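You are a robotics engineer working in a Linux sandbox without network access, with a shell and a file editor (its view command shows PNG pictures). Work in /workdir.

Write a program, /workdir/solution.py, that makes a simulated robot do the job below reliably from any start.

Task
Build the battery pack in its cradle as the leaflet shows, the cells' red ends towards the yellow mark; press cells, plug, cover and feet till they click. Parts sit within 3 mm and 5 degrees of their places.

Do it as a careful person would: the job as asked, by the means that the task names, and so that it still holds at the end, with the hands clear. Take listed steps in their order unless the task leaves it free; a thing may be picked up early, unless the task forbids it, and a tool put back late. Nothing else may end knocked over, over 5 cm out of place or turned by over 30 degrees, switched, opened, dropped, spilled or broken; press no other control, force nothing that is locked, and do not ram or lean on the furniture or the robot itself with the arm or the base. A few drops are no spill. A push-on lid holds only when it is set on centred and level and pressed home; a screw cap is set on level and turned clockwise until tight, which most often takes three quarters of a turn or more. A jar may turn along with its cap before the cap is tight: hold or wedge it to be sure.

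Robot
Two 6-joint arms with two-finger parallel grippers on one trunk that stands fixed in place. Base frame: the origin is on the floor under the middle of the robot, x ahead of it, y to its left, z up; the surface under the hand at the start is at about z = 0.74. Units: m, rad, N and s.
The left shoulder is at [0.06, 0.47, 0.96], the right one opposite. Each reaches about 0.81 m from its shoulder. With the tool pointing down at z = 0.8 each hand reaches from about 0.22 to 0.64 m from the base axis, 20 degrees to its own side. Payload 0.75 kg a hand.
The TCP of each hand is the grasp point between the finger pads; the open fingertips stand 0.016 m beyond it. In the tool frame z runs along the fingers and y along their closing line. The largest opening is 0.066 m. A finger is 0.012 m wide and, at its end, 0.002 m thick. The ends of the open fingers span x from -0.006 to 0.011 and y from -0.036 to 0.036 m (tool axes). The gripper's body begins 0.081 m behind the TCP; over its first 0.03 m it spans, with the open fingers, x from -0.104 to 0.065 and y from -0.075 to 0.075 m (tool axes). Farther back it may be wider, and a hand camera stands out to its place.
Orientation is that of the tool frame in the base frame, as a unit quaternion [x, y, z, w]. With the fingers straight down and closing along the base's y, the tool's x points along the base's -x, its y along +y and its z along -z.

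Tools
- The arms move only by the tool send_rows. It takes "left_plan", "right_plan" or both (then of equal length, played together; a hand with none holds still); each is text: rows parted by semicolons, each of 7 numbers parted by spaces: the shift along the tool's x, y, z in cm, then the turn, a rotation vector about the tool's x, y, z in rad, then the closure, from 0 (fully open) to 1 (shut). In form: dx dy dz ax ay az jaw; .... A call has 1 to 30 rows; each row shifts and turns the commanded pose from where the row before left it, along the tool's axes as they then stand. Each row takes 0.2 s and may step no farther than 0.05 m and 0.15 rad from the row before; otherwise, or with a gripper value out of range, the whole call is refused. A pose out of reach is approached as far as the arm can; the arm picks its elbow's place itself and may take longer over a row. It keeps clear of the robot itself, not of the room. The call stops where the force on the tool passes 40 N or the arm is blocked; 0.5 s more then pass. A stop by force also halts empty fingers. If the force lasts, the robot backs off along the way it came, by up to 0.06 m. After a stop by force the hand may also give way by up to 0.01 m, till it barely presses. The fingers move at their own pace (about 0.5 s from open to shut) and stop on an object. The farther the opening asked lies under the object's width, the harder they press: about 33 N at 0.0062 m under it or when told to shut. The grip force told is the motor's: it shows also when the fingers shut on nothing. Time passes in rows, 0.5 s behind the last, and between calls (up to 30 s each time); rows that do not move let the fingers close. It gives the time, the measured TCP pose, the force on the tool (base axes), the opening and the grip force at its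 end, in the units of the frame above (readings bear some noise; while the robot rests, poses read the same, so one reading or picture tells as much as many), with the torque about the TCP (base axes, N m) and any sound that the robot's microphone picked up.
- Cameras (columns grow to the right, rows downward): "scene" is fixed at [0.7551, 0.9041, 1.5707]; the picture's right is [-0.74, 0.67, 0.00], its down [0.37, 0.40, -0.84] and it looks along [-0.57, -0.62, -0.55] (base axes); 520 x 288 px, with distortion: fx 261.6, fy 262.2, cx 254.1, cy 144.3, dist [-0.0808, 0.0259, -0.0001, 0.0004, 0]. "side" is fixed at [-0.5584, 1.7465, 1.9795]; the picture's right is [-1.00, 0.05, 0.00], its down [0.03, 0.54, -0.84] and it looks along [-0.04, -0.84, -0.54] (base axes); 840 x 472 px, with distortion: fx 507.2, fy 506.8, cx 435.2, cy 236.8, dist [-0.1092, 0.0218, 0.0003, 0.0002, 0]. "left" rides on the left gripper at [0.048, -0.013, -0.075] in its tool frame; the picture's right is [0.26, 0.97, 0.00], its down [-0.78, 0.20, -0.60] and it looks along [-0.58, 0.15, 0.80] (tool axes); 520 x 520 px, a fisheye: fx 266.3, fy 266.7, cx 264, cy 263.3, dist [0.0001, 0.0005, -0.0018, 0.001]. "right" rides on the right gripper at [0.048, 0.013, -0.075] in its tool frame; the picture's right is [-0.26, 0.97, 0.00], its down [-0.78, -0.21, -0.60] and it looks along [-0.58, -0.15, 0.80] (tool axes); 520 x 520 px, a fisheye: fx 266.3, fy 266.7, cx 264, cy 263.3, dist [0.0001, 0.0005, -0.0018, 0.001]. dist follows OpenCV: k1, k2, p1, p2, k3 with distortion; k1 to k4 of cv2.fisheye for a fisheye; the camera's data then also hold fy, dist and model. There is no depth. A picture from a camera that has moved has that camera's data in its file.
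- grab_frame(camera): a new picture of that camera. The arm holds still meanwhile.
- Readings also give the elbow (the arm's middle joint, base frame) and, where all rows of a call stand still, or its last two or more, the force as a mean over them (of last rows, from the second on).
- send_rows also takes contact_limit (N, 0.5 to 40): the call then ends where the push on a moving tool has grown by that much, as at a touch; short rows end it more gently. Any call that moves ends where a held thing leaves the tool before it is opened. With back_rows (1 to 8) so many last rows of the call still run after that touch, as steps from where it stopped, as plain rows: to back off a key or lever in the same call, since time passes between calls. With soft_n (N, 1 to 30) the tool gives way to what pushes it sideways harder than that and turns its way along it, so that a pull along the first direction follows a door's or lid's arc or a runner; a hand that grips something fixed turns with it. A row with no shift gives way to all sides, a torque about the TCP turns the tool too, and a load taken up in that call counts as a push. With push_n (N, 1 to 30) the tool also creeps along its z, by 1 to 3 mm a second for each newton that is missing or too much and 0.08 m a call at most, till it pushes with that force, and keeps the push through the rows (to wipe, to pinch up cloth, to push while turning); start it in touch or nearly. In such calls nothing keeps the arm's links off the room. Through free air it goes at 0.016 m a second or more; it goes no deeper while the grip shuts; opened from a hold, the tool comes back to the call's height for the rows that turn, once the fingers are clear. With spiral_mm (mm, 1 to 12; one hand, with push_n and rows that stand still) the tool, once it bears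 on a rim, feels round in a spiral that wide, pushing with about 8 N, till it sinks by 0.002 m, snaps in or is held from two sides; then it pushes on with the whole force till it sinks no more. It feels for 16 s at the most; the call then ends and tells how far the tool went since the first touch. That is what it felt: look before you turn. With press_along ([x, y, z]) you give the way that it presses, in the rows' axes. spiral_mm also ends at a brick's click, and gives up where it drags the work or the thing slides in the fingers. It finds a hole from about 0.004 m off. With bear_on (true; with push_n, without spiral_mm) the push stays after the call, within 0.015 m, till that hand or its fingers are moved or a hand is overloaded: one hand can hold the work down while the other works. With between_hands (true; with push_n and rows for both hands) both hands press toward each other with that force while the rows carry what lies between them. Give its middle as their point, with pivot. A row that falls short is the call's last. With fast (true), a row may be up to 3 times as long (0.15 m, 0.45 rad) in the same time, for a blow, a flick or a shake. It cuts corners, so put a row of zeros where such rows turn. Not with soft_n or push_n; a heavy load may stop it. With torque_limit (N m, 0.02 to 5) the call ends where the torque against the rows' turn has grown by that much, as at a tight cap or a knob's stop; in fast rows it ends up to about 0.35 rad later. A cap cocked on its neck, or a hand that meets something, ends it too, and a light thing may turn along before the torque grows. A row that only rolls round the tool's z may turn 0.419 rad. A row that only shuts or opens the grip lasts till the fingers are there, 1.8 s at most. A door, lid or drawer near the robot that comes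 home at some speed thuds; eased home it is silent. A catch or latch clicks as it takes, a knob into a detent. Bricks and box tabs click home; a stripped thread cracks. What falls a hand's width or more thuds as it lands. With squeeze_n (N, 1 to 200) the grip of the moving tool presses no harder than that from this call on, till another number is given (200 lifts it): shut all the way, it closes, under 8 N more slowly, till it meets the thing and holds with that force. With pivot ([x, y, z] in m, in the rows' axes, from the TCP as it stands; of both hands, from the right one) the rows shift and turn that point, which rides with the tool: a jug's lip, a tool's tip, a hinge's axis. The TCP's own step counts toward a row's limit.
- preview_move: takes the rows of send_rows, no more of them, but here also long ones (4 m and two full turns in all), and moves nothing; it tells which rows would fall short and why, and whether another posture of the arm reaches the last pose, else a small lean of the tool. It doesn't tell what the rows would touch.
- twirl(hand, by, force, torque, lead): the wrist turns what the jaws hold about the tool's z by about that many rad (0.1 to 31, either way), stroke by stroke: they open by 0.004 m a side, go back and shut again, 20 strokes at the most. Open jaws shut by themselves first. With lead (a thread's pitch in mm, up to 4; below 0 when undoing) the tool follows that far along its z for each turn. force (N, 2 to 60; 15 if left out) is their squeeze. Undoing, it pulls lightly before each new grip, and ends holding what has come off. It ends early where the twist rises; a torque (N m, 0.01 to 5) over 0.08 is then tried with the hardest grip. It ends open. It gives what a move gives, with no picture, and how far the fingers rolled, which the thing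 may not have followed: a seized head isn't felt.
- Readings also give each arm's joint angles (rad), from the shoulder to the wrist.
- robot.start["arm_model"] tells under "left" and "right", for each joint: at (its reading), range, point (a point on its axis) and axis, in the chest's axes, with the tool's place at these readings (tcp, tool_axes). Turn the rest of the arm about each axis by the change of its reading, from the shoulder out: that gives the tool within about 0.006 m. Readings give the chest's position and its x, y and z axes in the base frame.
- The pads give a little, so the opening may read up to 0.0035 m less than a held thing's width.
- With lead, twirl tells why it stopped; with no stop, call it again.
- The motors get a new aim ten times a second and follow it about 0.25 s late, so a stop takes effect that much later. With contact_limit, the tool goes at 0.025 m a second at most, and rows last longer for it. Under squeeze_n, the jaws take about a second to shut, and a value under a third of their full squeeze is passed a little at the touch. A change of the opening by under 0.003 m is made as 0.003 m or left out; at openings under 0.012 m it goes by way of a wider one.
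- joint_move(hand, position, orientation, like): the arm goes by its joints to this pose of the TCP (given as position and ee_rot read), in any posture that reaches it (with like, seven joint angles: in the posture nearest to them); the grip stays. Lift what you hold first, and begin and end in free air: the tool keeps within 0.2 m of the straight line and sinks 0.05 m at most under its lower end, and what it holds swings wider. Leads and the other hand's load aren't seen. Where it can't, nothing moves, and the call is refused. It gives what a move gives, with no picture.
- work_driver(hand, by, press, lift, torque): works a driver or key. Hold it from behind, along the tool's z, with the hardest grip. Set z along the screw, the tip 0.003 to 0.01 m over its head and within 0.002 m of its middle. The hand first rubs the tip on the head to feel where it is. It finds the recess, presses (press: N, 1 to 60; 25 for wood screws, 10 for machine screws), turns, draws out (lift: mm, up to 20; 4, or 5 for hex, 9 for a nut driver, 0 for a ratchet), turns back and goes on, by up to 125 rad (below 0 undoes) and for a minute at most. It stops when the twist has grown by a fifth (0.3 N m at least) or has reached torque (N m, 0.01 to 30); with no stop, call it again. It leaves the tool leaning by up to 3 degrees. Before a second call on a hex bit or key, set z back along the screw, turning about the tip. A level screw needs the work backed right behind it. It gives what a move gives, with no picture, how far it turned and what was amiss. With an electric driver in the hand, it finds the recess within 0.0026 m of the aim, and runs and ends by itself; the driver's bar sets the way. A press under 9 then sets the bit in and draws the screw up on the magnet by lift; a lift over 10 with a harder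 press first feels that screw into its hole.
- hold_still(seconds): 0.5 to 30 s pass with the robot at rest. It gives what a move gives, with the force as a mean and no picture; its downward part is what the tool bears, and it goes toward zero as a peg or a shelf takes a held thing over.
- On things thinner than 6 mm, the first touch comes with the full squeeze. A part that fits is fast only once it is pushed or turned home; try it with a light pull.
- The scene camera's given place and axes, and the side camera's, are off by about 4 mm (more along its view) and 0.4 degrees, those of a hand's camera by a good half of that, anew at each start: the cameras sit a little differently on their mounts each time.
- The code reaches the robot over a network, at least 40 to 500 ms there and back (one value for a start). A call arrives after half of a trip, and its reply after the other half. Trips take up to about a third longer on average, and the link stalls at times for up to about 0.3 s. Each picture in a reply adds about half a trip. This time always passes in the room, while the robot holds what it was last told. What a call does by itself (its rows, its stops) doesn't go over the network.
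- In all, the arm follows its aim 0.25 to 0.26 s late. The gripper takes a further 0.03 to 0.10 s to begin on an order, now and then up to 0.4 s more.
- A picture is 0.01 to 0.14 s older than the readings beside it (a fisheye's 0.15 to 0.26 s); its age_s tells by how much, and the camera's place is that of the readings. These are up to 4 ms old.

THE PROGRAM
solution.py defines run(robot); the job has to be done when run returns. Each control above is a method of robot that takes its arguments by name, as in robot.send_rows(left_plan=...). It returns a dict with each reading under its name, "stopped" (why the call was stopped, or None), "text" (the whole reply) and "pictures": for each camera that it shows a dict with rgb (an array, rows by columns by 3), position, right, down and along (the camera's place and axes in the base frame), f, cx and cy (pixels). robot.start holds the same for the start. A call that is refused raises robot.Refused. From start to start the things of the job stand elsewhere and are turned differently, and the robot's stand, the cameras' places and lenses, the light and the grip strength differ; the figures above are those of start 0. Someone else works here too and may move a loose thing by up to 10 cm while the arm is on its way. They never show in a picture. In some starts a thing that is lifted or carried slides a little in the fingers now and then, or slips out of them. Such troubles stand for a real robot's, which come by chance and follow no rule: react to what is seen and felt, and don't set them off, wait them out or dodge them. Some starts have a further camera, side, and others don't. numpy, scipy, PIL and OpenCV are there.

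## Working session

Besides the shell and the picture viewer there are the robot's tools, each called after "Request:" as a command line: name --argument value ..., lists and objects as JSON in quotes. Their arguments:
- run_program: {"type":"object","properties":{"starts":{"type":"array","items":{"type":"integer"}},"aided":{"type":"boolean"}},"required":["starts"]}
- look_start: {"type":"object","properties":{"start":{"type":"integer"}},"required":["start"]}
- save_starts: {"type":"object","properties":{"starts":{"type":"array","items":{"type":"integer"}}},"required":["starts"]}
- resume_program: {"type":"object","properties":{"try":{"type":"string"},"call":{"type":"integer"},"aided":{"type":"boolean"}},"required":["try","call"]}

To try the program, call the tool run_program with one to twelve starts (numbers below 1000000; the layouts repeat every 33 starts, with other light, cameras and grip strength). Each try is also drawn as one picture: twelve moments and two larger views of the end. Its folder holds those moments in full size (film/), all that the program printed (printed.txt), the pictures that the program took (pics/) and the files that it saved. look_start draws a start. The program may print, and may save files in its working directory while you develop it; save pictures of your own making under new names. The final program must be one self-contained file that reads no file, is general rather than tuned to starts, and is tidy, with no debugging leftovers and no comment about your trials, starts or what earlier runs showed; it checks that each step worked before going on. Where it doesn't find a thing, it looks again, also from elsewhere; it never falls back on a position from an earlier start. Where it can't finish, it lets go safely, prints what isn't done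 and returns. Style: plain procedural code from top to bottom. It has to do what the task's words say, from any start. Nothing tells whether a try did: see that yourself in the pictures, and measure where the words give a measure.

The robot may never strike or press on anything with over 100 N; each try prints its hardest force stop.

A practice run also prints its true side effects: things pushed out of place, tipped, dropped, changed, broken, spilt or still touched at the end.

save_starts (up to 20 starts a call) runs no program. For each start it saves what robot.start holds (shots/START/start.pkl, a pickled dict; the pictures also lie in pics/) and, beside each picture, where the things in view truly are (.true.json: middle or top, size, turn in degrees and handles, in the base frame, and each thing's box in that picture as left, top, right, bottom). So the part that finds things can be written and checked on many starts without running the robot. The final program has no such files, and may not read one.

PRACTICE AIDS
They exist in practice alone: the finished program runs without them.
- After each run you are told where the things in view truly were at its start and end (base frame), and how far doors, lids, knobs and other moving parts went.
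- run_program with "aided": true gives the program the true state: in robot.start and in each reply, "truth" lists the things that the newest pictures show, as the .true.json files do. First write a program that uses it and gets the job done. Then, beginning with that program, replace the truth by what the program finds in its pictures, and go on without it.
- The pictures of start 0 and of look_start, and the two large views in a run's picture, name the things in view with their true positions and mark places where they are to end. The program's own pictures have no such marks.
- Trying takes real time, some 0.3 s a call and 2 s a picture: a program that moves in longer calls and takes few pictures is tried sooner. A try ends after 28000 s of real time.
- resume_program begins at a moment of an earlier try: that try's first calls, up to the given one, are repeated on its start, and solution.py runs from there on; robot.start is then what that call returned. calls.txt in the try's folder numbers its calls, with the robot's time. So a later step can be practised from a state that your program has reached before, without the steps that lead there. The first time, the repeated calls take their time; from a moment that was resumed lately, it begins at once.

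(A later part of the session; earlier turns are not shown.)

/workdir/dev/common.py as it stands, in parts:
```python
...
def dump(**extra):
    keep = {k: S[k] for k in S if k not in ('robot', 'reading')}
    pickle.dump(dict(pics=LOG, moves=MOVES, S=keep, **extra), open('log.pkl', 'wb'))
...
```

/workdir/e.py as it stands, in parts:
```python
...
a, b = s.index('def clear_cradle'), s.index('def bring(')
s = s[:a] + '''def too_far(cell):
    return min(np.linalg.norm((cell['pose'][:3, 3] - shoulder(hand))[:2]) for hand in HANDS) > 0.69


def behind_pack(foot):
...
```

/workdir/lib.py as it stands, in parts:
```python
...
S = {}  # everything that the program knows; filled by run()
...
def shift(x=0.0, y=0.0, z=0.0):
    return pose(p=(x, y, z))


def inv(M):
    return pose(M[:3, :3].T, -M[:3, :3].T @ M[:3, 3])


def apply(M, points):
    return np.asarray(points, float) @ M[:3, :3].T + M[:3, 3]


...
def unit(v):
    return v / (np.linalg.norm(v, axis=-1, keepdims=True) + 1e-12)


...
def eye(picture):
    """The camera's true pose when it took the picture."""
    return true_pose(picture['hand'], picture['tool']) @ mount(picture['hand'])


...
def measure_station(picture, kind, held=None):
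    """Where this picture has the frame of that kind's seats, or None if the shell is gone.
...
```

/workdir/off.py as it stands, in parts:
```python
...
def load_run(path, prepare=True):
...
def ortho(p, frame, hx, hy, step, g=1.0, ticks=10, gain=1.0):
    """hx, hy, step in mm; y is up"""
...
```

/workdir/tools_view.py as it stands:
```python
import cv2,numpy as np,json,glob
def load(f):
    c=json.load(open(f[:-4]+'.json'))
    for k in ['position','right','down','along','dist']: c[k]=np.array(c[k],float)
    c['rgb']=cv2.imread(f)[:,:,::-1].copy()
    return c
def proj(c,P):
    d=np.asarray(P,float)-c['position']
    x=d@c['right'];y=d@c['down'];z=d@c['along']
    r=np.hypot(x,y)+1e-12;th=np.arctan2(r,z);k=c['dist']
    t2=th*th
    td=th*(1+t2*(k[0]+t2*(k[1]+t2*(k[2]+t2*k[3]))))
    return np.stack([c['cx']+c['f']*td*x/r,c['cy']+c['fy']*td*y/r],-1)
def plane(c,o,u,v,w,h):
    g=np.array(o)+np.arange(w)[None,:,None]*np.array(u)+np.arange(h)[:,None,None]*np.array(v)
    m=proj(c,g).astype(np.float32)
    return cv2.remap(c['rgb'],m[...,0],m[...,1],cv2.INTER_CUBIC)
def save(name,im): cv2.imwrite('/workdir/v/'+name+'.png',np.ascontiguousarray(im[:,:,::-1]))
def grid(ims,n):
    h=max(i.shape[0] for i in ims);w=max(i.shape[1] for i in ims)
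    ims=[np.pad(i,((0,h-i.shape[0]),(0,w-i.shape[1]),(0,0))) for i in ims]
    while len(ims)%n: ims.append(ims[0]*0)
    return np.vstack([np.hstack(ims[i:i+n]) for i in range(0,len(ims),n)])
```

```bash
cd /workdir && awk '/PUT board/{f=1} f' runs/048_start257/notes.txt | cut -c1-170 | head -75
```

```text
[530|94] PUT board True
[542|96] INSPECT True [array([1., 0., 0.])]
[542|96] PLAN plug right spot cost 6.1 lean 28 43 from [ 338.7 -226.   747.5] to [ 345.  -180.   752.7]
[551|97]  track True [ 2.   0.1  0.2  0.5 -0.   0.5] 98 1.00
[553|97]  settle [-0.6 -0.6 -1.1] [-0.2 -0.  -0.2]
[553|98]  track True [-0.2 -0.1  0.2 -0.1  0.   0.5] 98 1.00
[554|98]  settle [0.4 0.9 0.4] [ 0.2 -0.1 -0. ]
[555|98]  settle [1.2 1.2 0.4] [ 0.2  0.1 -0. ]
[558|99]  grip True [ 0.   0.1 -0.2  0.4  0.   0.5] [(55, 0.93), (52, 0.87), (53, 0.88), (55, 0.93), (55, 0.93)] w 39.3
[558|99] TAKE True [-6.6 -0.   2.9 -1.1 -0.1 -4. ]
[564|100]  grip True [-0.  -0.   0.1  0.  -0.1  0. ] [(58, 0.98), (53, 0.88), (53, 0.88), (59, 0.98), (57, 0.95)] w 39.3
[569|100]  jaw 62.0 62.1
[572|101]  track True [ 2.5  1.4  0.3 -0.  -0.7 -1.4] 88 0.90
[579|103] INSPECT True [array([ 0., -0.,  1.])]
[579|103] PLAN plug right seat0 cost 1.0 lean 23 24 from [ 348.4 -179.2  750.6] to [493.6  -7.7 759.2]
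[585|104]  track True [-0.9 -0.4 -0.2 -0.  -0.  -0.5] 66 0.92
[587|104]  settle [ 1.  -1.   0.4] [-0.3  0.1  0.2]
[587|105]  track True [ 0.3  0.4 -0.1 -0.  -0.   0.3] 66 0.92
[590|105]  settle [ 0.2 -0.9  0.1] [-0.1  0.   0.1]
[592|105]  settle [1.  1.8 0.6] [ 0.2 -0.4 -0.1]
[594|106]  grip True [-1.5 -0.1 -8.8 -0.1  1.8  0.1] [(41, 0.84), (42, 0.86), (42, 0.86), (71, 0.92), (42, 0.86)] w 39.1
[594|106] TAKE True [-5.3  0.1  6.4  3.3  0.1  4.4]
[600|107]  grip True [ 0.1  0.  -0.1  0.   0.1  0.2] [(54, 0.7), (69, 0.9), (69, 0.9), (53, 0.7), (68, 0.88)] w 39.1
[600|107]  station [-0.6 -1.3  0.1 -0.  -0.   0.2] play [ 0.  -0.2  0. ] [(96, 0.99), (86, 0.98)]
[601|107]  settle [-0.9 -0.5 -1.2] [-0.   0.4 -0. ]
[601|108]  grip True [ 0.   0.  -0.  -0.  -0.3 -0.1] [(23, 0.3), (43, 0.84), (42, 0.82), (60, 0.79), (69, 0.9)] w 39.1
[601|108]  station [-0.4 -1.1  0.3 -0.   0.   0.1] play [ 0. -0.  0.] [(90, 1.0), (78, 0.97)]
[603|108]  settle [-0.3  0.7  2.4] [ 0.2 -0.3  0.3]
[606|108]   push 3 [0.2 1.  4.6] 3.6
[608|108]   push 8 [ 2.7 -1.3 -2.6] 8.3
[609|108]   push 14 [ 2.8 -1.2 -2.8] 17.0
[610|108]   push 20 [ 2.6 -1.  -3. ] 26.5
[610|108] LOWER True clicks 0
[612|108]   push 1.0 [ 2.3 -1.2 -2.6] 3.3
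[613|108]  jaw 62.0 62.1
[616|109]  station [ 0.1 -0.8  0.1 -0.  -0.   0.1] play [ 0.4  0.1 -0. ] [(113, 0.88), (103, 0.98)]
[616|109]  offset [-0.6 -2.8 -2.2  0.1  0.5 -0.1] 35 0.49
[616|109] HOME True False
[616|109] PUT plug False
[626|111] INSPECT False []
[646|119] SURVEY 1116102
[684|125] CLOSELY plug 1
[701|133] SURVEY 1116102
[739|139] CLOSELY plug 1
[757|147] SURVEY 1116102
[795|153] CLOSELY plug 1
[812|161] SURVEY 1116102
[851|167] CLOSELY plug 1
[869|175] SURVEY 1116101
[908|181] CLOSELY plug 1
[926|189] SURVEY 1116102
[968|195] CLOSELY plug 1
[985|203] SURVEY 1116102
[1025|209] CLOSELY plug 1
[1042|217] SURVEY 1116101
[1081|223] CLOSELY plug 1
[1099|231] SURVEY 1116102
[1138|237] CLOSELY plug 1
[1156|245] SURVEY 1116102
[1194|251] CLOSELY plug 1
[1212|259] SURVEY 1116101
```

```bash
cd /workdir && cat show.py off.py | head -90
```

```text
"""./py show.py run idx[,idx..] [scale] [cols] : pictures with the fits drawn"""
from off import *
import sys
def pic_with_fits(d, i, scale=1.0, g=0.7, fits=True):
    p = d['pics'][i]
    im = cv2.resize(gam(p['rgb'], g), None, fx=scale, fy=scale, interpolation=cv2.INTER_CUBIC)
    for f in d['fits'] if fits else ():
        if f['pics'] == [i] and f.get('outline') is not None:
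            X = f['pose']; cam = eye(p); o = f['outline'].astype(float)
            o = o[~hidden(apply(X, o[:, :3]), cam[:3, 3], f['boxes'])]
            if len(o) < 2: continue
            found, normal, st, free = find_edges(p, inv(cam) @ X, o, 2)
            miss = ((pixels(p, apply(inv(cam) @ X, o[:, :3])) - found) * normal).sum(1)
            im = overlay(p, X, o[free], scale, im=im, agree=((st > 3) & (abs(miss) < 1))[free])
    cv2.putText(im, str(i), (5, 20), 0, 0.7, (255, 255, 0), 2)
    return im
if __name__ == '__main__':
    d = load_run(sys.argv[1]); sc = float(sys.argv[3]) if len(sys.argv) > 3 else 1.0
    ims = [pic_with_fits(d, abs(int(i)), sc, fits=not i.startswith('-'))[:int(430 * sc)] for i in sys.argv[2].split(',')]
    save('a', grid(ims, int(sys.argv[4]) if len(sys.argv) > 4 else 3))
from lib import *
import lib, pickle, glob
from tools_view import save, grid
np.set_printoptions(linewidth=200, suppress=True, precision=2)
def load_run(path, prepare=True):
    d = pickle.load(open(path + '/log.pkl', 'rb'))
    S.clear(); S.update(d['S'])
    files = [f for f in sorted(glob.glob(path + '/pics/*.png'), key=lambda f: int(f.split('/')[-1].split('_')[0])) if ('left' in f or 'right' in f) and '/000_' not in f]
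    for p, f in zip(d['pics'], files[-len(d['pics']):]):
        if 'rgb' not in p: p['rgb'] = cv2.imread(f)[..., ::-1].copy()
    for p in d['pics'] if prepare else ():
        p['smooth'] = cv2.GaussianBlur(p['rgb'].astype(np.float32), (0, 0), 0.7)
        p['free'] = free_view(p)
    return d
def gam(im, g=0.5):
    return (255 * (np.clip(im, 0, 255) / 255.0) ** g).astype(np.uint8)
def ortho(p, frame, hx, hy, step, g=1.0, ticks=10, gain=1.0):
    """hx, hy, step in mm; y is up"""
    x, y = np.meshgrid(np.arange(-hx, hx + 1e-9, step), np.arange(hy, -hy - 1e-9, -step))
    at = pixels(p, apply(inv(eye(p)) @ frame, np.dstack([x, y, 0 * x]) * MM)).astype(np.float32)
    im = gam(cv2.remap(p['rgb'], at, None, cv2.INTER_CUBIC) * gain, g)
    if ticks:
        for t in np.arange(-(hx // ticks) * ticks, hx + 1e-9, ticks):
            u = int(round((t + hx) / step)); cv2.line(im, (u, 0), (u, 14 if t == 0 else 6), (255, 0, 0), 1); cv2.line(im, (u, im.shape[0] - 7), (u, im.shape[0]), (255, 0, 0), 1)
        for t in np.arange(-(hy // ticks) * ticks, hy + 1e-9, ticks):
            v = int(round((hy - t) / step)); cv2.line(im, (0, v), (14 if t == 0 else 6, v), (255, 0, 0), 1); cv2.line(im, (im.shape[1] - 7, v), (im.shape[1], v), (255, 0, 0), 1)
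    return im
def overlay(p, X, outline, scale=2, g=1.0, crop=None, agree=None, im=None):
    im = cv2.resize(gam(p['rgb'], g), None, fx=scale, fy=scale, interpolation=cv2.INTER_CUBIC) if im is None else im
    at = (pixels(p, apply(inv(eye(p)) @ X, outline[:, :3])) + 0.5) * scale - 0.5
    for i, a in enumerate(at):
        c = (0, 255, 255) if agree is None or agree[i] else (255, 0, 255)
        cv2.circle(im, (int(a[0] * 16), int(a[1] * 16)), 12, c, -1, cv2.LINE_AA, 4)
    if crop:
        c = at.mean(0).astype(int); h = crop * scale // 2
        im = np.pad(im, ((h, h), (h, h), (0, 0)))[max(c[1], 0):max(c[1], 0) + 2 * h, max(c[0], 0):max(c[0], 0) + 2 * h]
    return im
def bundle(P, make, params, X, sig_p=2.0, tie=(0.5 * MM, 0.15 * DEG), rounds=(8, 6, 4, 3, 2, 2, 2), common=(0.02, 0.02, 0.002, 0.02, 0.02, 0.1), any_sign=False, least=3.0, boxes=lambda X: ()):
    """make(params dict, viewer) -> outline. Returns params, common pose, per-picture poses"""
    names = list(params); v = np.array([params[n] for n in names], float); v0 = v.copy(); X0 = X.copy()
    n = len(v); E = np.zeros((len(P), 6))
    sp = np.array([sig_p[k] for k in names]) if isinstance(sig_p, dict) else np.full(n, sig_p)
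    for radius in rounds:
        N = n + 6 + 6 * len(P)
        pr = np.r_[sp, common, np.tile([tie[0]] * 3 + [tie[1]] * 3, len(P))] ** -2.0
        H = np.diag(pr); g = pr * np.r_[v - v0, untwist(inv(X0) @ X), E.ravel()]; res = []
        for i, p in enumerate(P):
            Xi = X @ twist(E[i]); cam = eye(p); M = inv(cam) @ Xi; viewer = apply(inv(Xi), cam[:3, 3])
            o = make(dict(zip(names, v)), viewer)
            keep = ~hidden(apply(Xi, o[:, :3]), cam[:3, 3], boxes(Xi))
            found, normal, st, iv = find_edges(p, M, o, radius)
            f = lambda pts: ((pixels(p, pts) - found) * normal).sum(1)
            pts = apply(M, o[:, :3]); miss = f(pts)
            slope = np.stack([f(pts + d * 1e-5) - miss for d in M[:3, :3].T], 1) / 1e-5
            J = np.zeros((len(o), N)); Jp = np.hstack([slope, np.cross(o[:, :3], slope)])
            J[:, n:n + 6] = Jp; J[:, n + 6 + 6 * i:n + 12 + 6 * i] = Jp
            for k in range(n):
                for dlt in (1e-3, -1e-3):
                    w = v.copy(); w[k] += dlt; o2 = make(dict(zip(names, w)), viewer)
                    if o2.shape == o.shape: J[:, k] = (f(apply(M, o2[:, :3])) - miss) / dlt; break
            w = keep * iv * np.clip(st / least - 1, 0, 1) / (1 + (miss / (0.3 * radius)) ** 2) ** 2 / (0.45 * radius) ** 2
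            H += J.T @ (J * w[:, None]); g += J.T @ (w * miss); res += list(miss[(w > 0) & (np.abs(miss) < 2)])
        st = -np.linalg.solve(H, g); v = v + st[:n]; X = X @ twist(st[n:n + 6]); E += st[n + 6:].reshape(-1, 6)
    sd = np.sqrt(np.diag(np.linalg.inv(H)))[:n]
    print({k: f'{a:.2f}±{b:.2f}' for k, a, b in zip(names, v, sd)}, 'rms', round(float(np.std(res)), 2), len(res), 'pose', X[:3, 3] * 1000, rotvec(X[:3, :3]) / DEG)
    print('scatter', E.std(0) * np.r_[[1000] * 3, [1 / DEG] * 3])
    return dict(zip(names, v)), X, [X @ twist(e) for e in E]
def stack(P, Xs, frame, hx, hy, step, near=60, g=0.6, gain=1.5, ticks=5):
    acc = 0; ws = 1e-9
    x, y = np.meshgrid(np.arange(-hx, hx + 1e-9, step), np.arange(hy, -hy - 1e-9, -step))
```

```bash
cd /workdir && cat > t251.py <<'EOF'
from off import *
d = load_run('runs/048_start251'); P = d['pics'] if isinstance(d, dict) else d
tiles = []
for i in (103, 104, 105, 128, 132, 133):
    p = P[i]; tiles.append(cv2.resize(p['rgb'], None, fx=1.25, fy=1.25, interpolation=cv2.INTER_CUBIC)[:520])
cv2.imwrite('v/a.png', np.vstack([np.hstack(tiles[:3]), np.hstack(tiles[3:])])[..., ::-1])
EOF
timeout 200 ./py t251.py
```

```text
(no output)
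```

View /workdir/v/a.png

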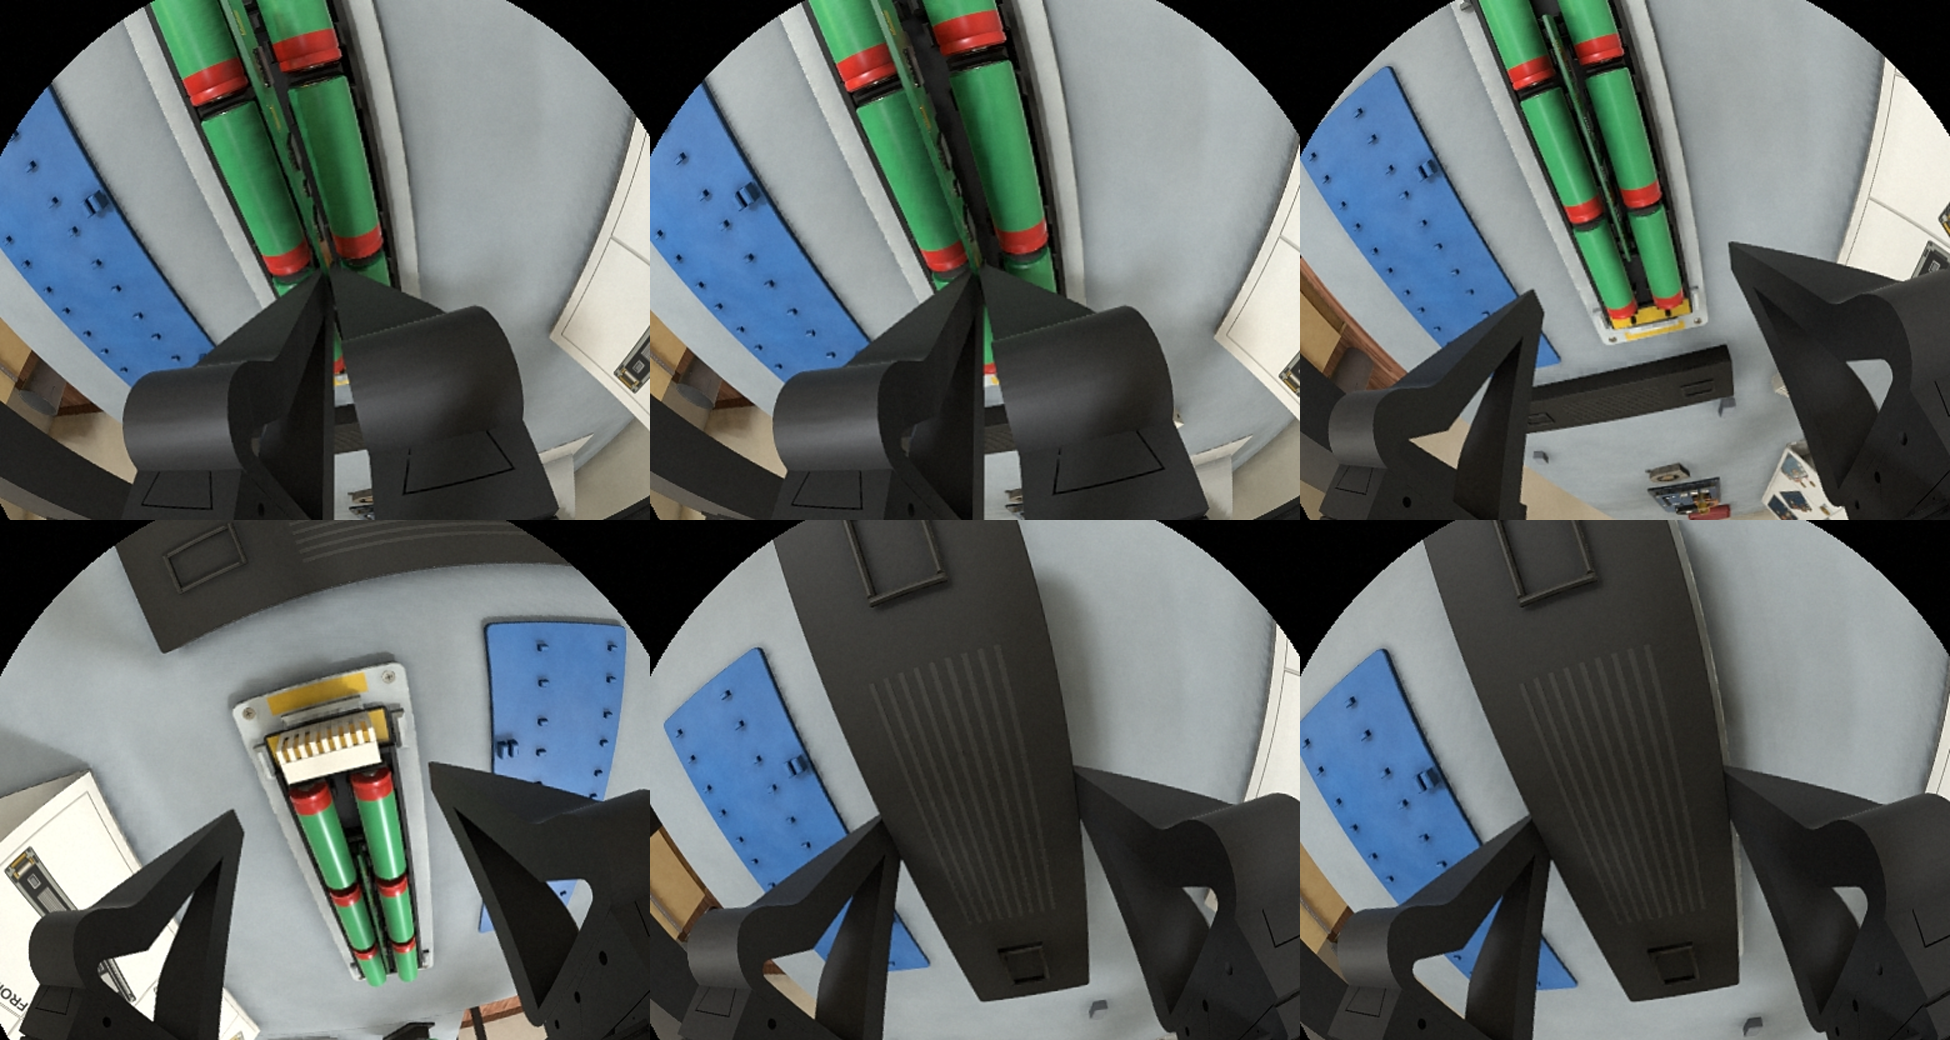

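```bash
cd /workdir && cat > t251b.py <<'EOF'
from off import *
d = load_run('runs/048_start251'); P = d['pics']
tiles = []
for i in [105] + list(range(106, 114)) + [126, 127, 128]:
    p = P[i]; S['things'] = [dict(t) for t in p['things']]; S['doubt'] = False
    st = lib.measure_station(p, 'board'); v = apply(inv(st), eye(p)[:3, 3]) * 1000
    im = ortho(p, st @ shift(z=0.021), 80, 16, 0.2, 0.7)
    for x in (-61.6, 61.6): cv2.drawMarker(im, (int((x + 80) / 0.2), int(16 / 0.2)), (255, 0, 255), 0, 8, 1)
    cv2.putText(im, f"{i} eye {v.round()}", (5, 30), 0, 0.6, (255, 255, 255), 2); tiles.append(im)
cv2.imwrite('v/a.png', np.hstack([np.vstack(tiles[:6]), np.vstack(tiles[6:])])[..., ::-1])
EOF
timeout 200 ./py t251b.py; awk '/PLAN cover/{f=1} /PLAN foot/{f=0} f' runs/048_start251/notes.txt | cut -c1-150 | tail -22
```

```text
[869|130]  track True [ 0.4 -0.2 -0.   0.  -0.1  0.1] 156 1.00
[870|130]  settle [-0.4  1.1 -1.1] [-0.   0.1 -0.1]
[873|130]  settle [-0.4 -0.4  1.2] [-0.1  0.1 -0.1]
[875|131]  grip True [ 0.7 -0.2  0.2  0.3 -0.2  0.1] [(130, 1.0), (131, 1.0)] w 57.0
[875|131] TAKE True [-4.9  0.2  4.6  3.8  0.2  6. ]
[881|132]  grip True [ 0.3  0.  -0.  -0.1  0.  -0. ] [(131, 1.0), (131, 1.0)] w 57.0
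[881|132]  station [0. 0. 0. 0. 0. 0.] play [0. 0. 0.] [(0, 0.0), (0, 0.0)]
[882|132]  settle [ 0.1 -2.2 -1.4] [-0.3 -0.1 -0.1]
[882|133]  grip True [ 0.1 -0.  -0.  -0.1  0.  -0. ] [(131, 1.0), (131, 1.0)] w 57.0
[882|133]  station [ 0.  -0.7 -0.2 -0.   0.  -0. ] play [0. 0. 0.] [(43, 0.98), (0, 0.0)]
[885|133]  settle [0.  0.4 1.7] [-0.1 -0.   0.1]
[888|133]   push 3 [1.3 1.6 6.8] 7.4
[890|133]   push 8 [1.9 1.6 5.6] 12.9
[892|133]   FELT stopped in row 2 (right hand): it sank and bears again, or is held from two sides; the commanded pose is now the measured one
[892|133]   SAID the right tool went since the first touch: [-0.0014, -0.0004, -0.0053]
[892|133]   SAID heard: snap
[892|133] ANCHOR right [491.3 -93.1 774.6]
[893|133]   push spiral [2.4 0.1 0.2] 0
[893|133] LOWER True clicks 1
[896|133]  jaw 80.0 65.9
[899|134]  station [ 0.3 -2.   0.5 -0.  -0.1 -0.2] play [ 0.  -0.9 -0. ] [(103, 0.95), (214, 1.0)]
[899|134] PUT cover True
```

View /workdir/v/a.png

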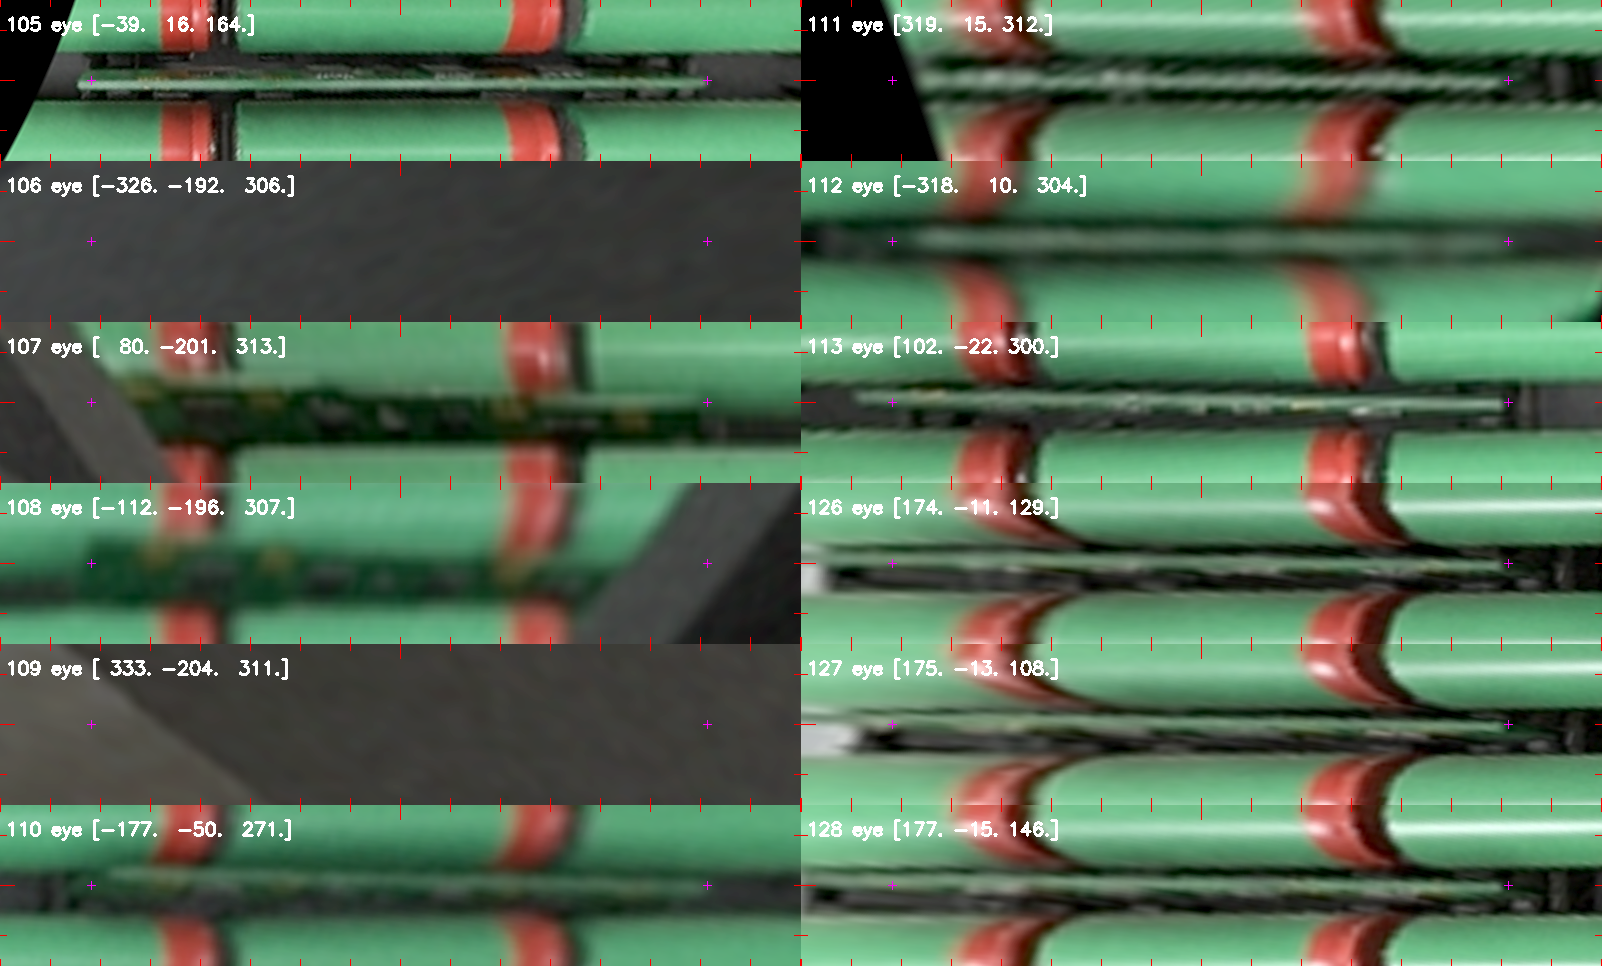

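```bash
cd /workdir && cat > tstat_board2.py <<'EOF'
import glob, re
import numpy as np
rows = []
for f in sorted(glob.glob('runs/04[1-8]_start*/notes.txt') + glob.glob('runs/03[459]_start*/notes.txt')):
    kind = None; cur = []; tip = None
    for line in open(f):
        m = re.search(r'\] PLAN (\w+)', line)
        if m: kind = m.group(1)
        if kind != 'board': continue
        body = line.split(']', 1)[1].strip()
        m = re.match(r'TAKE True \[(.*?)\]', body)
        if m: tip = [float(v) for v in m.group(1).split()]
        m = re.match(r'push (\w+) \[(.*?)\]', body)
        if m: cur.append((m.group(1), [float(v) for v in m.group(2).split()]))
        m = re.match(r'settle \[(.*?)\]', body)
        if m: last = [float(v) for v in m.group(1).split()]
        if body.startswith('LOWER'):
            if cur: rows.append((cur[-1][1][2], f.split('/')[1], cur[-1][1], len(cur), min(tip[2], tip[5]), tip[0], last, body.split()[1]))
            cur = []
rows.sort(); z = np.array([r[0] for r in rows]); print(len(z), np.percentile(z, [0, 10, 50, 75, 90, 95, 100]))
for r in rows[-22:]: print(r[1:])
print('x', np.percentile([r[2][0] for r in rows], [0, 5, 50, 95, 100]), 'release x', np.percentile([r[6][0] for r in rows], [0, 5, 50, 95, 100]), 'y', np.percentile([r[6][1] for r in rows], [0, 5, 50, 95, 100]), 'z', np.percentile([r[6][2] for r in rows], [0, 5, 50, 95, 100]))
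EOF
./py tstat_board2.py; grep -n "def view_pose" -A14 src/*.py | cut -d- -f3- | cut -c1-140; grep -n "def feel_round" -A22 src/a_base.py;  grep -n "def relax" -A12 src/a_base.py; grep -n "def push" -A22 src/a_base.py; timeout 100 ./py show.py runs/048_start257 105,106,107,108,-109,-110 1.25 3
```

```text
110 [-2.3   -0.3    0.55   1.7    4.24   4.955  8.6  ]
('048_start252', [-1.6, 1.6, 2.6], 2, 14.1, -3.7, [1.0, 0.6, 0.2], 'True')
('048_start251', [0.7, 1.1, 2.7], 2, 12.3, 24.9, [0.6, -0.4, -0.3], 'True')
('044_start222', [0.4, 1.6, 2.8], 2, 12.8, 11.7, [0.8, -0.3, 1.6], 'True')
('048_start252', [-3.8, 3.6, 2.9], 5, 14.1, -3.7, [-0.2, 0.7, 2.0], 'False')
('048_start251', [-1.1, 1.1, 3.0], 2, 12.3, 24.9, [2.7, 2.9, 6.7], 'False')
('041_start180', [0.1, -0.0, 3.1], 2, 13.5, -19.8, [0.3, 0.5, 1.0], 'True')
('048_start254', [0.4, 1.7, 3.1], 2, 11.5, 34.8, [0.5, 0.0, -1.5], 'True')
('035_start150', [0.4, -0.1, 3.2], 5, 14.1, 10.2, [-0.0, 0.4, -0.8], 'True')
('042_start181', [0.5, 1.1, 4.0], 2, 12.3, 19.5, [0.2, 0.6, -1.1], 'True')
('043_start208', [1.3, -0.3, 4.1], 2, 14.1, 4.5, [-0.7, -1.2, 0.5], 'True')
('043_start209', [-3.4, 0.9, 4.2], 5, 13.4, -10.5, [-1.1, 0.1, -0.5], 'False')
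('044_start213', [0.6, 1.1, 4.6], 2, 13.5, -2.8, [0.3, -0.2, 0.1], 'True')
('039_start170', [-1.1, 0.2, 4.8], 2, 15.7, 21.3, [0.6, -1.1, 0.8], 'True')
('044_start215', [1.6, 1.6, 4.8], 5, 13.2, 18.5, [0.7, 0.1, 0.5], 'True')
('042_start195', [1.0, 1.7, 4.9], 2, 12.8, -11.3, [1.3, -0.9, -1.1], 'True')
('043_start203', [-0.8, 0.8, 4.9], 2, 12.5, -5.5, [0.2, -0.0, 0.0], 'True')
('041_start185', [0.2, 2.9, 5.0], 2, 13.5, -19.2, [0.9, -0.1, 0.1], 'True')
('048_start261', [-2.8, 0.1, 5.0], 2, 12.2, -10.8, [0.0, 0.7, -1.1], 'True')
('042_start183', [4.0, 0.9, 5.4], 5, 13.2, 10.1, [-0.3, 0.6, -2.4], 'False')
('044_start217', [0.6, 0.5, 5.5], 2, 13.8, -19.8, [0.0, -0.1, 0.2], 'True')
('044_start217', [-0.7, 1.5, 6.1], 5, 13.8, -19.8, [-0.2, 0.0, -1.6], 'False')
('048_start260', [6.5, 2.9, 8.6], 5, 10.9, 12.2, [3.1, -3.1, 2.6], 'False')
x [-3.8  -1.6   0.    1.71  6.5 ] release x [-1.4   -1.     0.2    1.355  3.1  ] y [-3.1   -1.355  0.05   1.155  2.9  ] z [-3.7   -2.055  0.     1.5    6.7  ]
src/d_calib.py:107:def view_pose(hand, point, distance, yaw, least_tilt=0):
    """A pose from which the camera sees the point past the fingertips, leaning no more than needed."""
    outward = unit(np.r_[point[:2] - shoulder(hand)[:2], 0])
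    for tilt in np.arange(least_tilt, 60, 4) * DEG:
        R = rot(np.cross(outward, [0, 0, 1]) * tilt) @ rz(yaw) @ DOWN
        M = pose(R, point - R @ (MOUNT[hand][:3, 3] + distance * unit(np.array([-0.2, 0.05 * SIDE[hand], 1]))))
        if in_reach(hand, M):
            break
    return M


def swoop(hand, goal):
    """Goes to the pose by way of a safe height, for use while the bench is not yet mapped."""
    high = lambda M: pulled_in(hand, shift(z=max(0.94 - M[2, 3], 0)) @ M, 0.006)
    move(hand, high(tool(hand)), high(goal), goal)
302:def feel_round(hand):
303-    """Bears down and feels round in a spiral, till what the tool holds sinks in."""
304-    down = S['aim'][hand][:3, :3].T @ [0, 0, -1]
305-    send({hand: [S['aim'][hand]] * 2}, push_n=10, spiral_mm=3, press_along=down.tolist())
306-    anchor(hand)
307-
308-
309-def relax(hand):
310-    """Takes the load off the joints without moving them."""
311-    return send({hand: [aim_for(hand, read_joints(hand), np.zeros(6))]})
312-
313-
314-def set_jaw(hand, width, **options):
315-    S['jaw'][hand] = float(np.clip(width, 0, WIDEST))
316-    return send({hand: [S['aim'][hand]] * 2}, **options)
317-
318-
319-def anchor(hand):
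320-    """Gives the arm a known aim that holds it where it stands; an arm that falls short or seeks drops its aim."""
321-    M = aim_for(hand, read_joints(hand), np.zeros(6))
322-    reply = call(S['robot'].joint_move, hand=hand, position=M[:3, 3].tolist(),
323-                 orientation=Rotation.from_matrix(M[:3, :3]).as_quat().tolist())
324-    S['aim'][hand] = read_pose(hand) if reply['stopped'] else M
309:def relax(hand):
310-    """Takes the load off the joints without moving them."""
311-    return send({hand: [aim_for(hand, read_joints(hand), np.zeros(6))]})
312-
313-
314-def set_jaw(hand, width, **options):
315-    S['jaw'][hand] = float(np.clip(width, 0, WIDEST))
316-    return send({hand: [S['aim'][hand]] * 2}, **options)
317-
318-
319-def anchor(hand):
320-    """Gives the arm a known aim that holds it where it stands; an arm that falls short or seeks drops its aim."""
321-    M = aim_for(hand, read_joints(hand), np.zeros(6))
292:def push(hand, force, rows=4, sink=0.0):
293-    """Bears on what lies under the tool with a force (base axes), rising over some rows."""
294-    q = read_joints(hand)
295-    J = forward(hand, q + S['offsets'][hand])[1]
296-    way = np.linalg.solve(J, np.r_[unit(np.array(force, float)), 0, 0, 0])
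297-    load = J[:3].T @ force / STIFFNESS + way * sink
298-    path = [aim_for(hand, q + load * i / rows, np.tanh(way * 2)) for i in range(1, rows + 1)]
299-    return send({hand: path + path[-1:]})
300-
301-
302-def feel_round(hand):
303-    """Bears down and feels round in a spiral, till what the tool holds sinks in."""
304-    down = S['aim'][hand][:3, :3].T @ [0, 0, -1]
305-    send({hand: [S['aim'][hand]] * 2}, push_n=10, spiral_mm=3, press_along=down.tolist())
306-    anchor(hand)
307-
308-
309-def relax(hand):
310-    """Takes the load off the joints without moving them."""
311-    return send({hand: [aim_for(hand, read_joints(hand), np.zeros(6))]})
312-
313-
314-def set_jaw(hand, width, **options):
```

View /workdir/v/a.png

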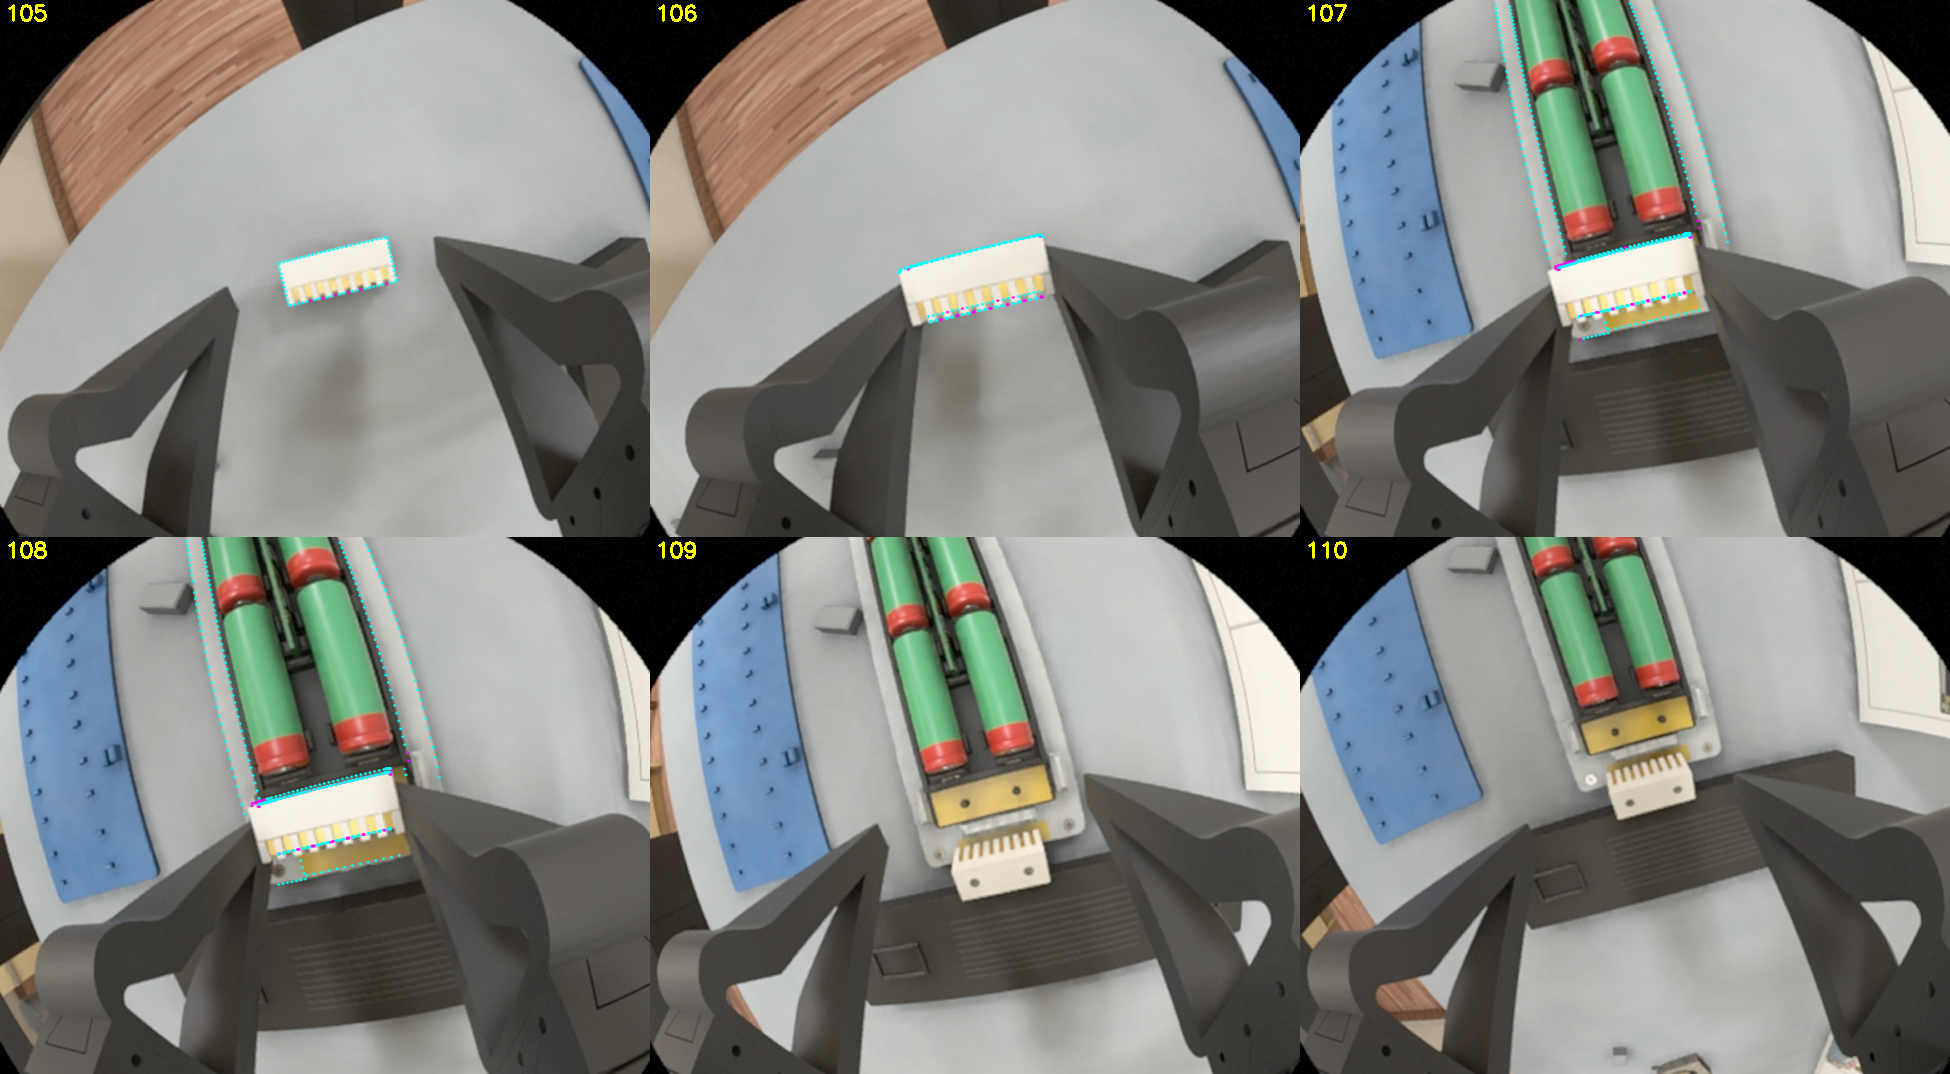

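```bash
cd /workdir && cat > tside_collect.py <<'EOF'
from off import *
cases = []
for f in sorted(glob.glob('runs/04[1-8]_start*/log.pkl')):
    run = f[:-8]; d = pickle.load(open(f, 'rb')); S.clear(); S.update(d['S'])
    files = [f for f in sorted(glob.glob(run + '/pics/*.png'), key=lambda f: int(f.split('/')[-1].split('_')[0])) if ('left' in f or 'right' in f) and '/000_' not in f][-len(d['pics']):]
    for i, p in enumerate(d['pics']):
        T = {t['kind']: t for t in p['things']}
        if 'board' not in T or not T['board']['placed'] or 'cover' not in T or T['cover']['placed'] or 'grip' in T['cover'] or p['opening'] < 0.06: continue
        v = apply(inv(T['board']['pose']), eye(p)[:3, 3]) - [0, 0, 0.018]
        ends = apply(inv(eye(p)) @ T['board']['pose'], [(0.06, 0, 0.018), (-0.06, 0, 0.018)])
        if 0.17 < abs(v[1] / v[2]) < 0.75 and np.linalg.norm(v) < (0.4 if '251' in run else 0.3) and (unit(ends)[:, 2] > 0.55).all():
            cases.append(dict(run=run[5:], i=i, v=v, pic={k: x for k, x in p.items() if k not in ('truth', 'layers')}, file=files[i], S={k: d['S'][k] for k in ('offsets', 'mount', 'cradle')}))
pickle.dump(cases, open('data/sides.pkl', 'wb')); print(len(cases))
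for c in cases: print(c['run'], c['i'], (c['v'] * 1000).round(), round(c['v'][1] / c['v'][2], 2))
EOF
timeout 280 ./py tside_collect.py | head -60; cat mkstate.py; grep -n "" runs/048_start251/calls.txt | awk '$2>=748 && $2<=756' | head -12
```

```text
76
041_start176 101 [182.  85. 137.] 0.62
041_start176 108 [241.  78. 143.] 0.55
041_start177 82 [206. 105. 140.] 0.75
042_start173 171 [145.  61. 133.] 0.46
042_start183 93 [ -77. -106.  251.] -0.42
042_start188 107 [-75. -57. 247.] -0.23
042_start194 93 [125.  53. 120.] 0.44
042_start199 88 [-32. -57. 248.] -0.23
043_start201 91 [ 93. -56. 275.] -0.2
043_start204 88 [-84. -50. 249.] -0.2
043_start204 99 [-87. -54. 252.] -0.21
043_start204 118 [219.  63. 141.] 0.45
043_start206 93 [142.  60. 127.] 0.47
043_start206 115 [189. -99. 136.] -0.72
043_start209 102 [183.  84. 132.] 0.64
043_start210 82 [207. 105. 145.] 0.73
044_start219 82 [ 90.  68. 139.] 0.49
044_start220 88 [143.  42. 139.] 0.3
044_start224 113 [198. -84. 142.] -0.59
044_start224 124 [195. -91. 135.] -0.67
044_start224 141 [199. -84. 132.] -0.63
047_start214 99 [-81. -61. 248.] -0.25
047_start239 119 [-28. -57. 254.] -0.23
048_start251 107 [  81. -202.  292.] -0.69
048_start251 108 [-112. -195.  286.] -0.68
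048_start251 110 [-178.  -50.  249.] -0.2
048_start252 88 [-134.  -58.  248.] -0.23
048_start252 92 [ 90.  68. 134.] 0.51
048_start253 78 [141.  46. 126.] 0.36
048_start253 85 [263. -58. 126.] -0.46
048_start257 116 [ 23. -57. 250.] -0.23
048_start257 123 [ 60. -45. 140.] -0.32
048_start257 124 [-44. -31. 148.] -0.21
048_start257 125 [-59.  31. 148.] 0.21
048_start257 130 [ 19. -57. 253.] -0.22
048_start257 137 [ 60. -47. 142.] -0.33
048_start257 138 [-44. -30. 147.] -0.21
048_start257 139 [-58.  29. 148.] 0.2
048_start257 144 [ 20. -58. 256.] -0.23
048_start257 151 [ 60. -46. 146.] -0.32
048_start257 152 [-43. -29. 149.] -0.19
048_start257 153 [-58.  29. 149.] 0.2
048_start257 158 [ 20. -57. 253.] -0.23
048_start257 165 [ 61. -45. 143.] -0.32
048_start257 166 [-43. -29. 150.] -0.19
048_start257 167 [-58.  30. 149.] 0.2
048_start257 172 [ 20. -58. 254.] -0.23
048_start257 179 [ 62. -46. 142.] -0.33
048_start257 180 [-44. -32. 150.] -0.22
048_start257 181 [-58.  29. 147.] 0.2
048_start257 186 [ 22. -56. 252.] -0.22
048_start257 193 [ 61. -45. 139.] -0.33
048_start257 194 [-44. -31. 149.] -0.21
048_start257 195 [-59.  31. 147.] 0.21
048_start257 200 [ 19. -59. 253.] -0.23
048_start257 207 [ 61. -45. 142.] -0.32
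048_start257 208 [-44. -30. 149.] -0.2
048_start257 209 [-58.  30. 148.] 0.2
048_start257 214 [ 22. -56. 251.] -0.22
"""./py mkstate.py run pic : writes dev/state.py, which restores S as it was at that picture"""
from off import *
import sys, base64, zlib
d=pickle.load(open(sys.argv[1]+'/log.pkl','rb')); St=d['S']
keep={k:St[k] for k in ('offsets','mount','band','cradle','strangers','bare')}
keep['strangers']=keep['strangers'][::10,::10].copy(); keep['bare']=keep['bare'][::10,::10].copy()
keep['things']=St['things'] if sys.argv[2]=='end' else d['pics'][int(sys.argv[2])]['things']
open('dev/state.py','w').write(f'''
import base64, zlib, pickle
def restore(robot):
    S.clear()
    S.update(robot=robot, reading=dict(robot.start), sightings={{}}, failed=[], clicks=0, slipped=False, doubt=False, goal={{}}, marks={{}})
    S.update(pickle.loads(zlib.decompress(base64.b64decode({base64.b64encode(zlib.compress(pickle.dumps(keep)))!r}))))
    for k in ('strangers', 'bare'): S[k] = np.repeat(np.repeat(S[k], 10, 0), 10, 1)[:MAP.shape[0], :MAP.shape[1]]
    S['former'] = []
    for t in S['things']:
        if 'seat' in t: t['seat'] = next(s for s in FAR_ROW + NEAR_ROW + FOOT_SEATS + [BOARD_SEAT, PLUG_SEAT, COVER_SEAT, SHELL_SEAT] if np.allclose(s, t['seat']))
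    S['aim'] = {{hand: read_pose(hand) for hand in HANDS}}
    S['jaw'] = {{hand: 0.0 if S['reading'][hand + '_grasp_force'] > 10 else opening(hand) for hand in HANDS}}
    for hand in HANDS: anchor(hand)
''')
443:443 749.2 s send_rows
444:444 750.6 s send_rows
445:445 752.0 s send_rows
446:446 752.1 s grab_frame
```

```bash
cd /workdir && cat > tstat_wide.py <<'EOF'
import glob, re
import numpy as np
for f in sorted(glob.glob('runs/04[1-8]_start*/notes.txt')):
    kind = None
    for line in open(f):
        m = re.search(r'\] PLAN (\w+)', line)
        if m: kind = m.group(1)
        m = re.match(r'\[\d+\|(\d+)\]  grip True \[(.*?)\] \[(.*?)\] w', line)
        if not m: continue
        fits = eval('[' + m.group(3) + ']'); n = {'plug': 3, 'board': 2}.get(kind, 1); w = 2 if kind == 'plug' else 1
        a = max(fits[:n], key=lambda r: r[0]); b = max(fits[n:n + w], key=lambda r: r[0])
        if b[0] > 1.15 * a[0] + 3 and (b[1] < a[1] + 0.15 or kind == 'plug'): print(f.split('/')[1], m.group(1), kind, m.group(2), a, b)
EOF
./py tstat_wide.py
```

```text
041_start172 98 plug  0.7 -0.2 -1.1 -0.1 -8.2 -0.1 (47, 0.82) (62, 1.0)
041_start177 100 plug  1.3 -0.  -1.1 -0.1 -7.6  0.1 (19, 0.32) (50, 0.89)
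041_start181 104 plug  1.  -0.  -1.5  0.1 -7.7 -0.1 (42, 0.72) (52, 0.85)
042_start173 175 plug  -0.4   0.2   2.8  -0.1 -10.3   0.2 (23, 0.37) (53, 0.88)
042_start183 102 plug -2.7  0.1  0.1 -0.2  0.7 -0.7 (45, 0.8) (55, 1.0)
042_start188 97 plug  0.2 -0.1 -1.   0.  -8.6 -0.1 (48, 0.84) (60, 1.0)
042_start189 105 plug  1.  -0.1 -4.5 -0.1 -3.4 -0.2 (53, 0.88) (64, 0.91)
042_start194 97 plug  1.  -2.2  0.1 -0.1 -0.1  1.7 (28, 0.48) (39, 0.7)
042_start194 104 plug  1.2 -0.1 -2.   0.   0.9 -0.1 (4, 0.06) (60, 1.0)
042_start196 91 plug  1.   0.2 -0.2  0.  -5.   0.2 (39, 0.66) (58, 0.98)
042_start198 98 plug  0.2 -0.1 -1.4  0.1 -8.3 -0.3 (46, 0.81) (57, 0.95)
043_start203 137 plug  0.4 -0.2 -1.3 -0.2 -8.2  0.1 (46, 0.81) (59, 0.98)
043_start204 107 plug  0.6 -0.  -1.4  0.2  2.1  0.7 (33, 0.56) (51, 0.88)
043_start206 124 foot  0.   0.1 -0.   0.1  0.   0.  (33, 0.87) (41, 0.89)
044_start213 130 plug  1.3 -0.1 -1.1  0.  -8.6 -0.1 (42, 0.75) (57, 0.98)
044_start217 121 plug -0.2 -0.1 -3.2 -0.   0.4  0.1 (30, 0.48) (61, 1.0)
044_start219 86 plug -0.1  0.3  2.  -0.2 -3.  -0.1 (26, 0.4) (50, 0.85)
048_start253 62 cell  0.4  0.  -1.3  0.  -2.5  0.3 (34, 0.67) (43, 0.81)
048_start254 94 plug -0.7 -0.  -1.3 -0.1 -8.3  0.1 (46, 0.79) (57, 0.9)
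048_start257 106 plug -1.5 -0.1 -8.8 -0.1  1.8  0.1 (42, 0.86) (71, 0.92)
048_start257 108 plug  0.   0.  -0.  -0.  -0.3 -0.1 (43, 0.84) (69, 0.9)
048_start259 116 foot -0.5 -1.8  0.   0.  -0.   0.1 (21, 0.53) (28, 0.64)
048_start260 109 plug -1.   0.2 -3.1 -0.  -8.5 -0.  (4, 0.07) (45, 0.75)
048_start261 121 plug  5.3 -0.   4.3 -0.  -9.7  0.  (37, 0.54) (48, 0.69)
048_start261 122 plug -6.3 -0.1 -5.8 -0.1 11.  -0.1 (35, 0.49) (65, 0.93)
```

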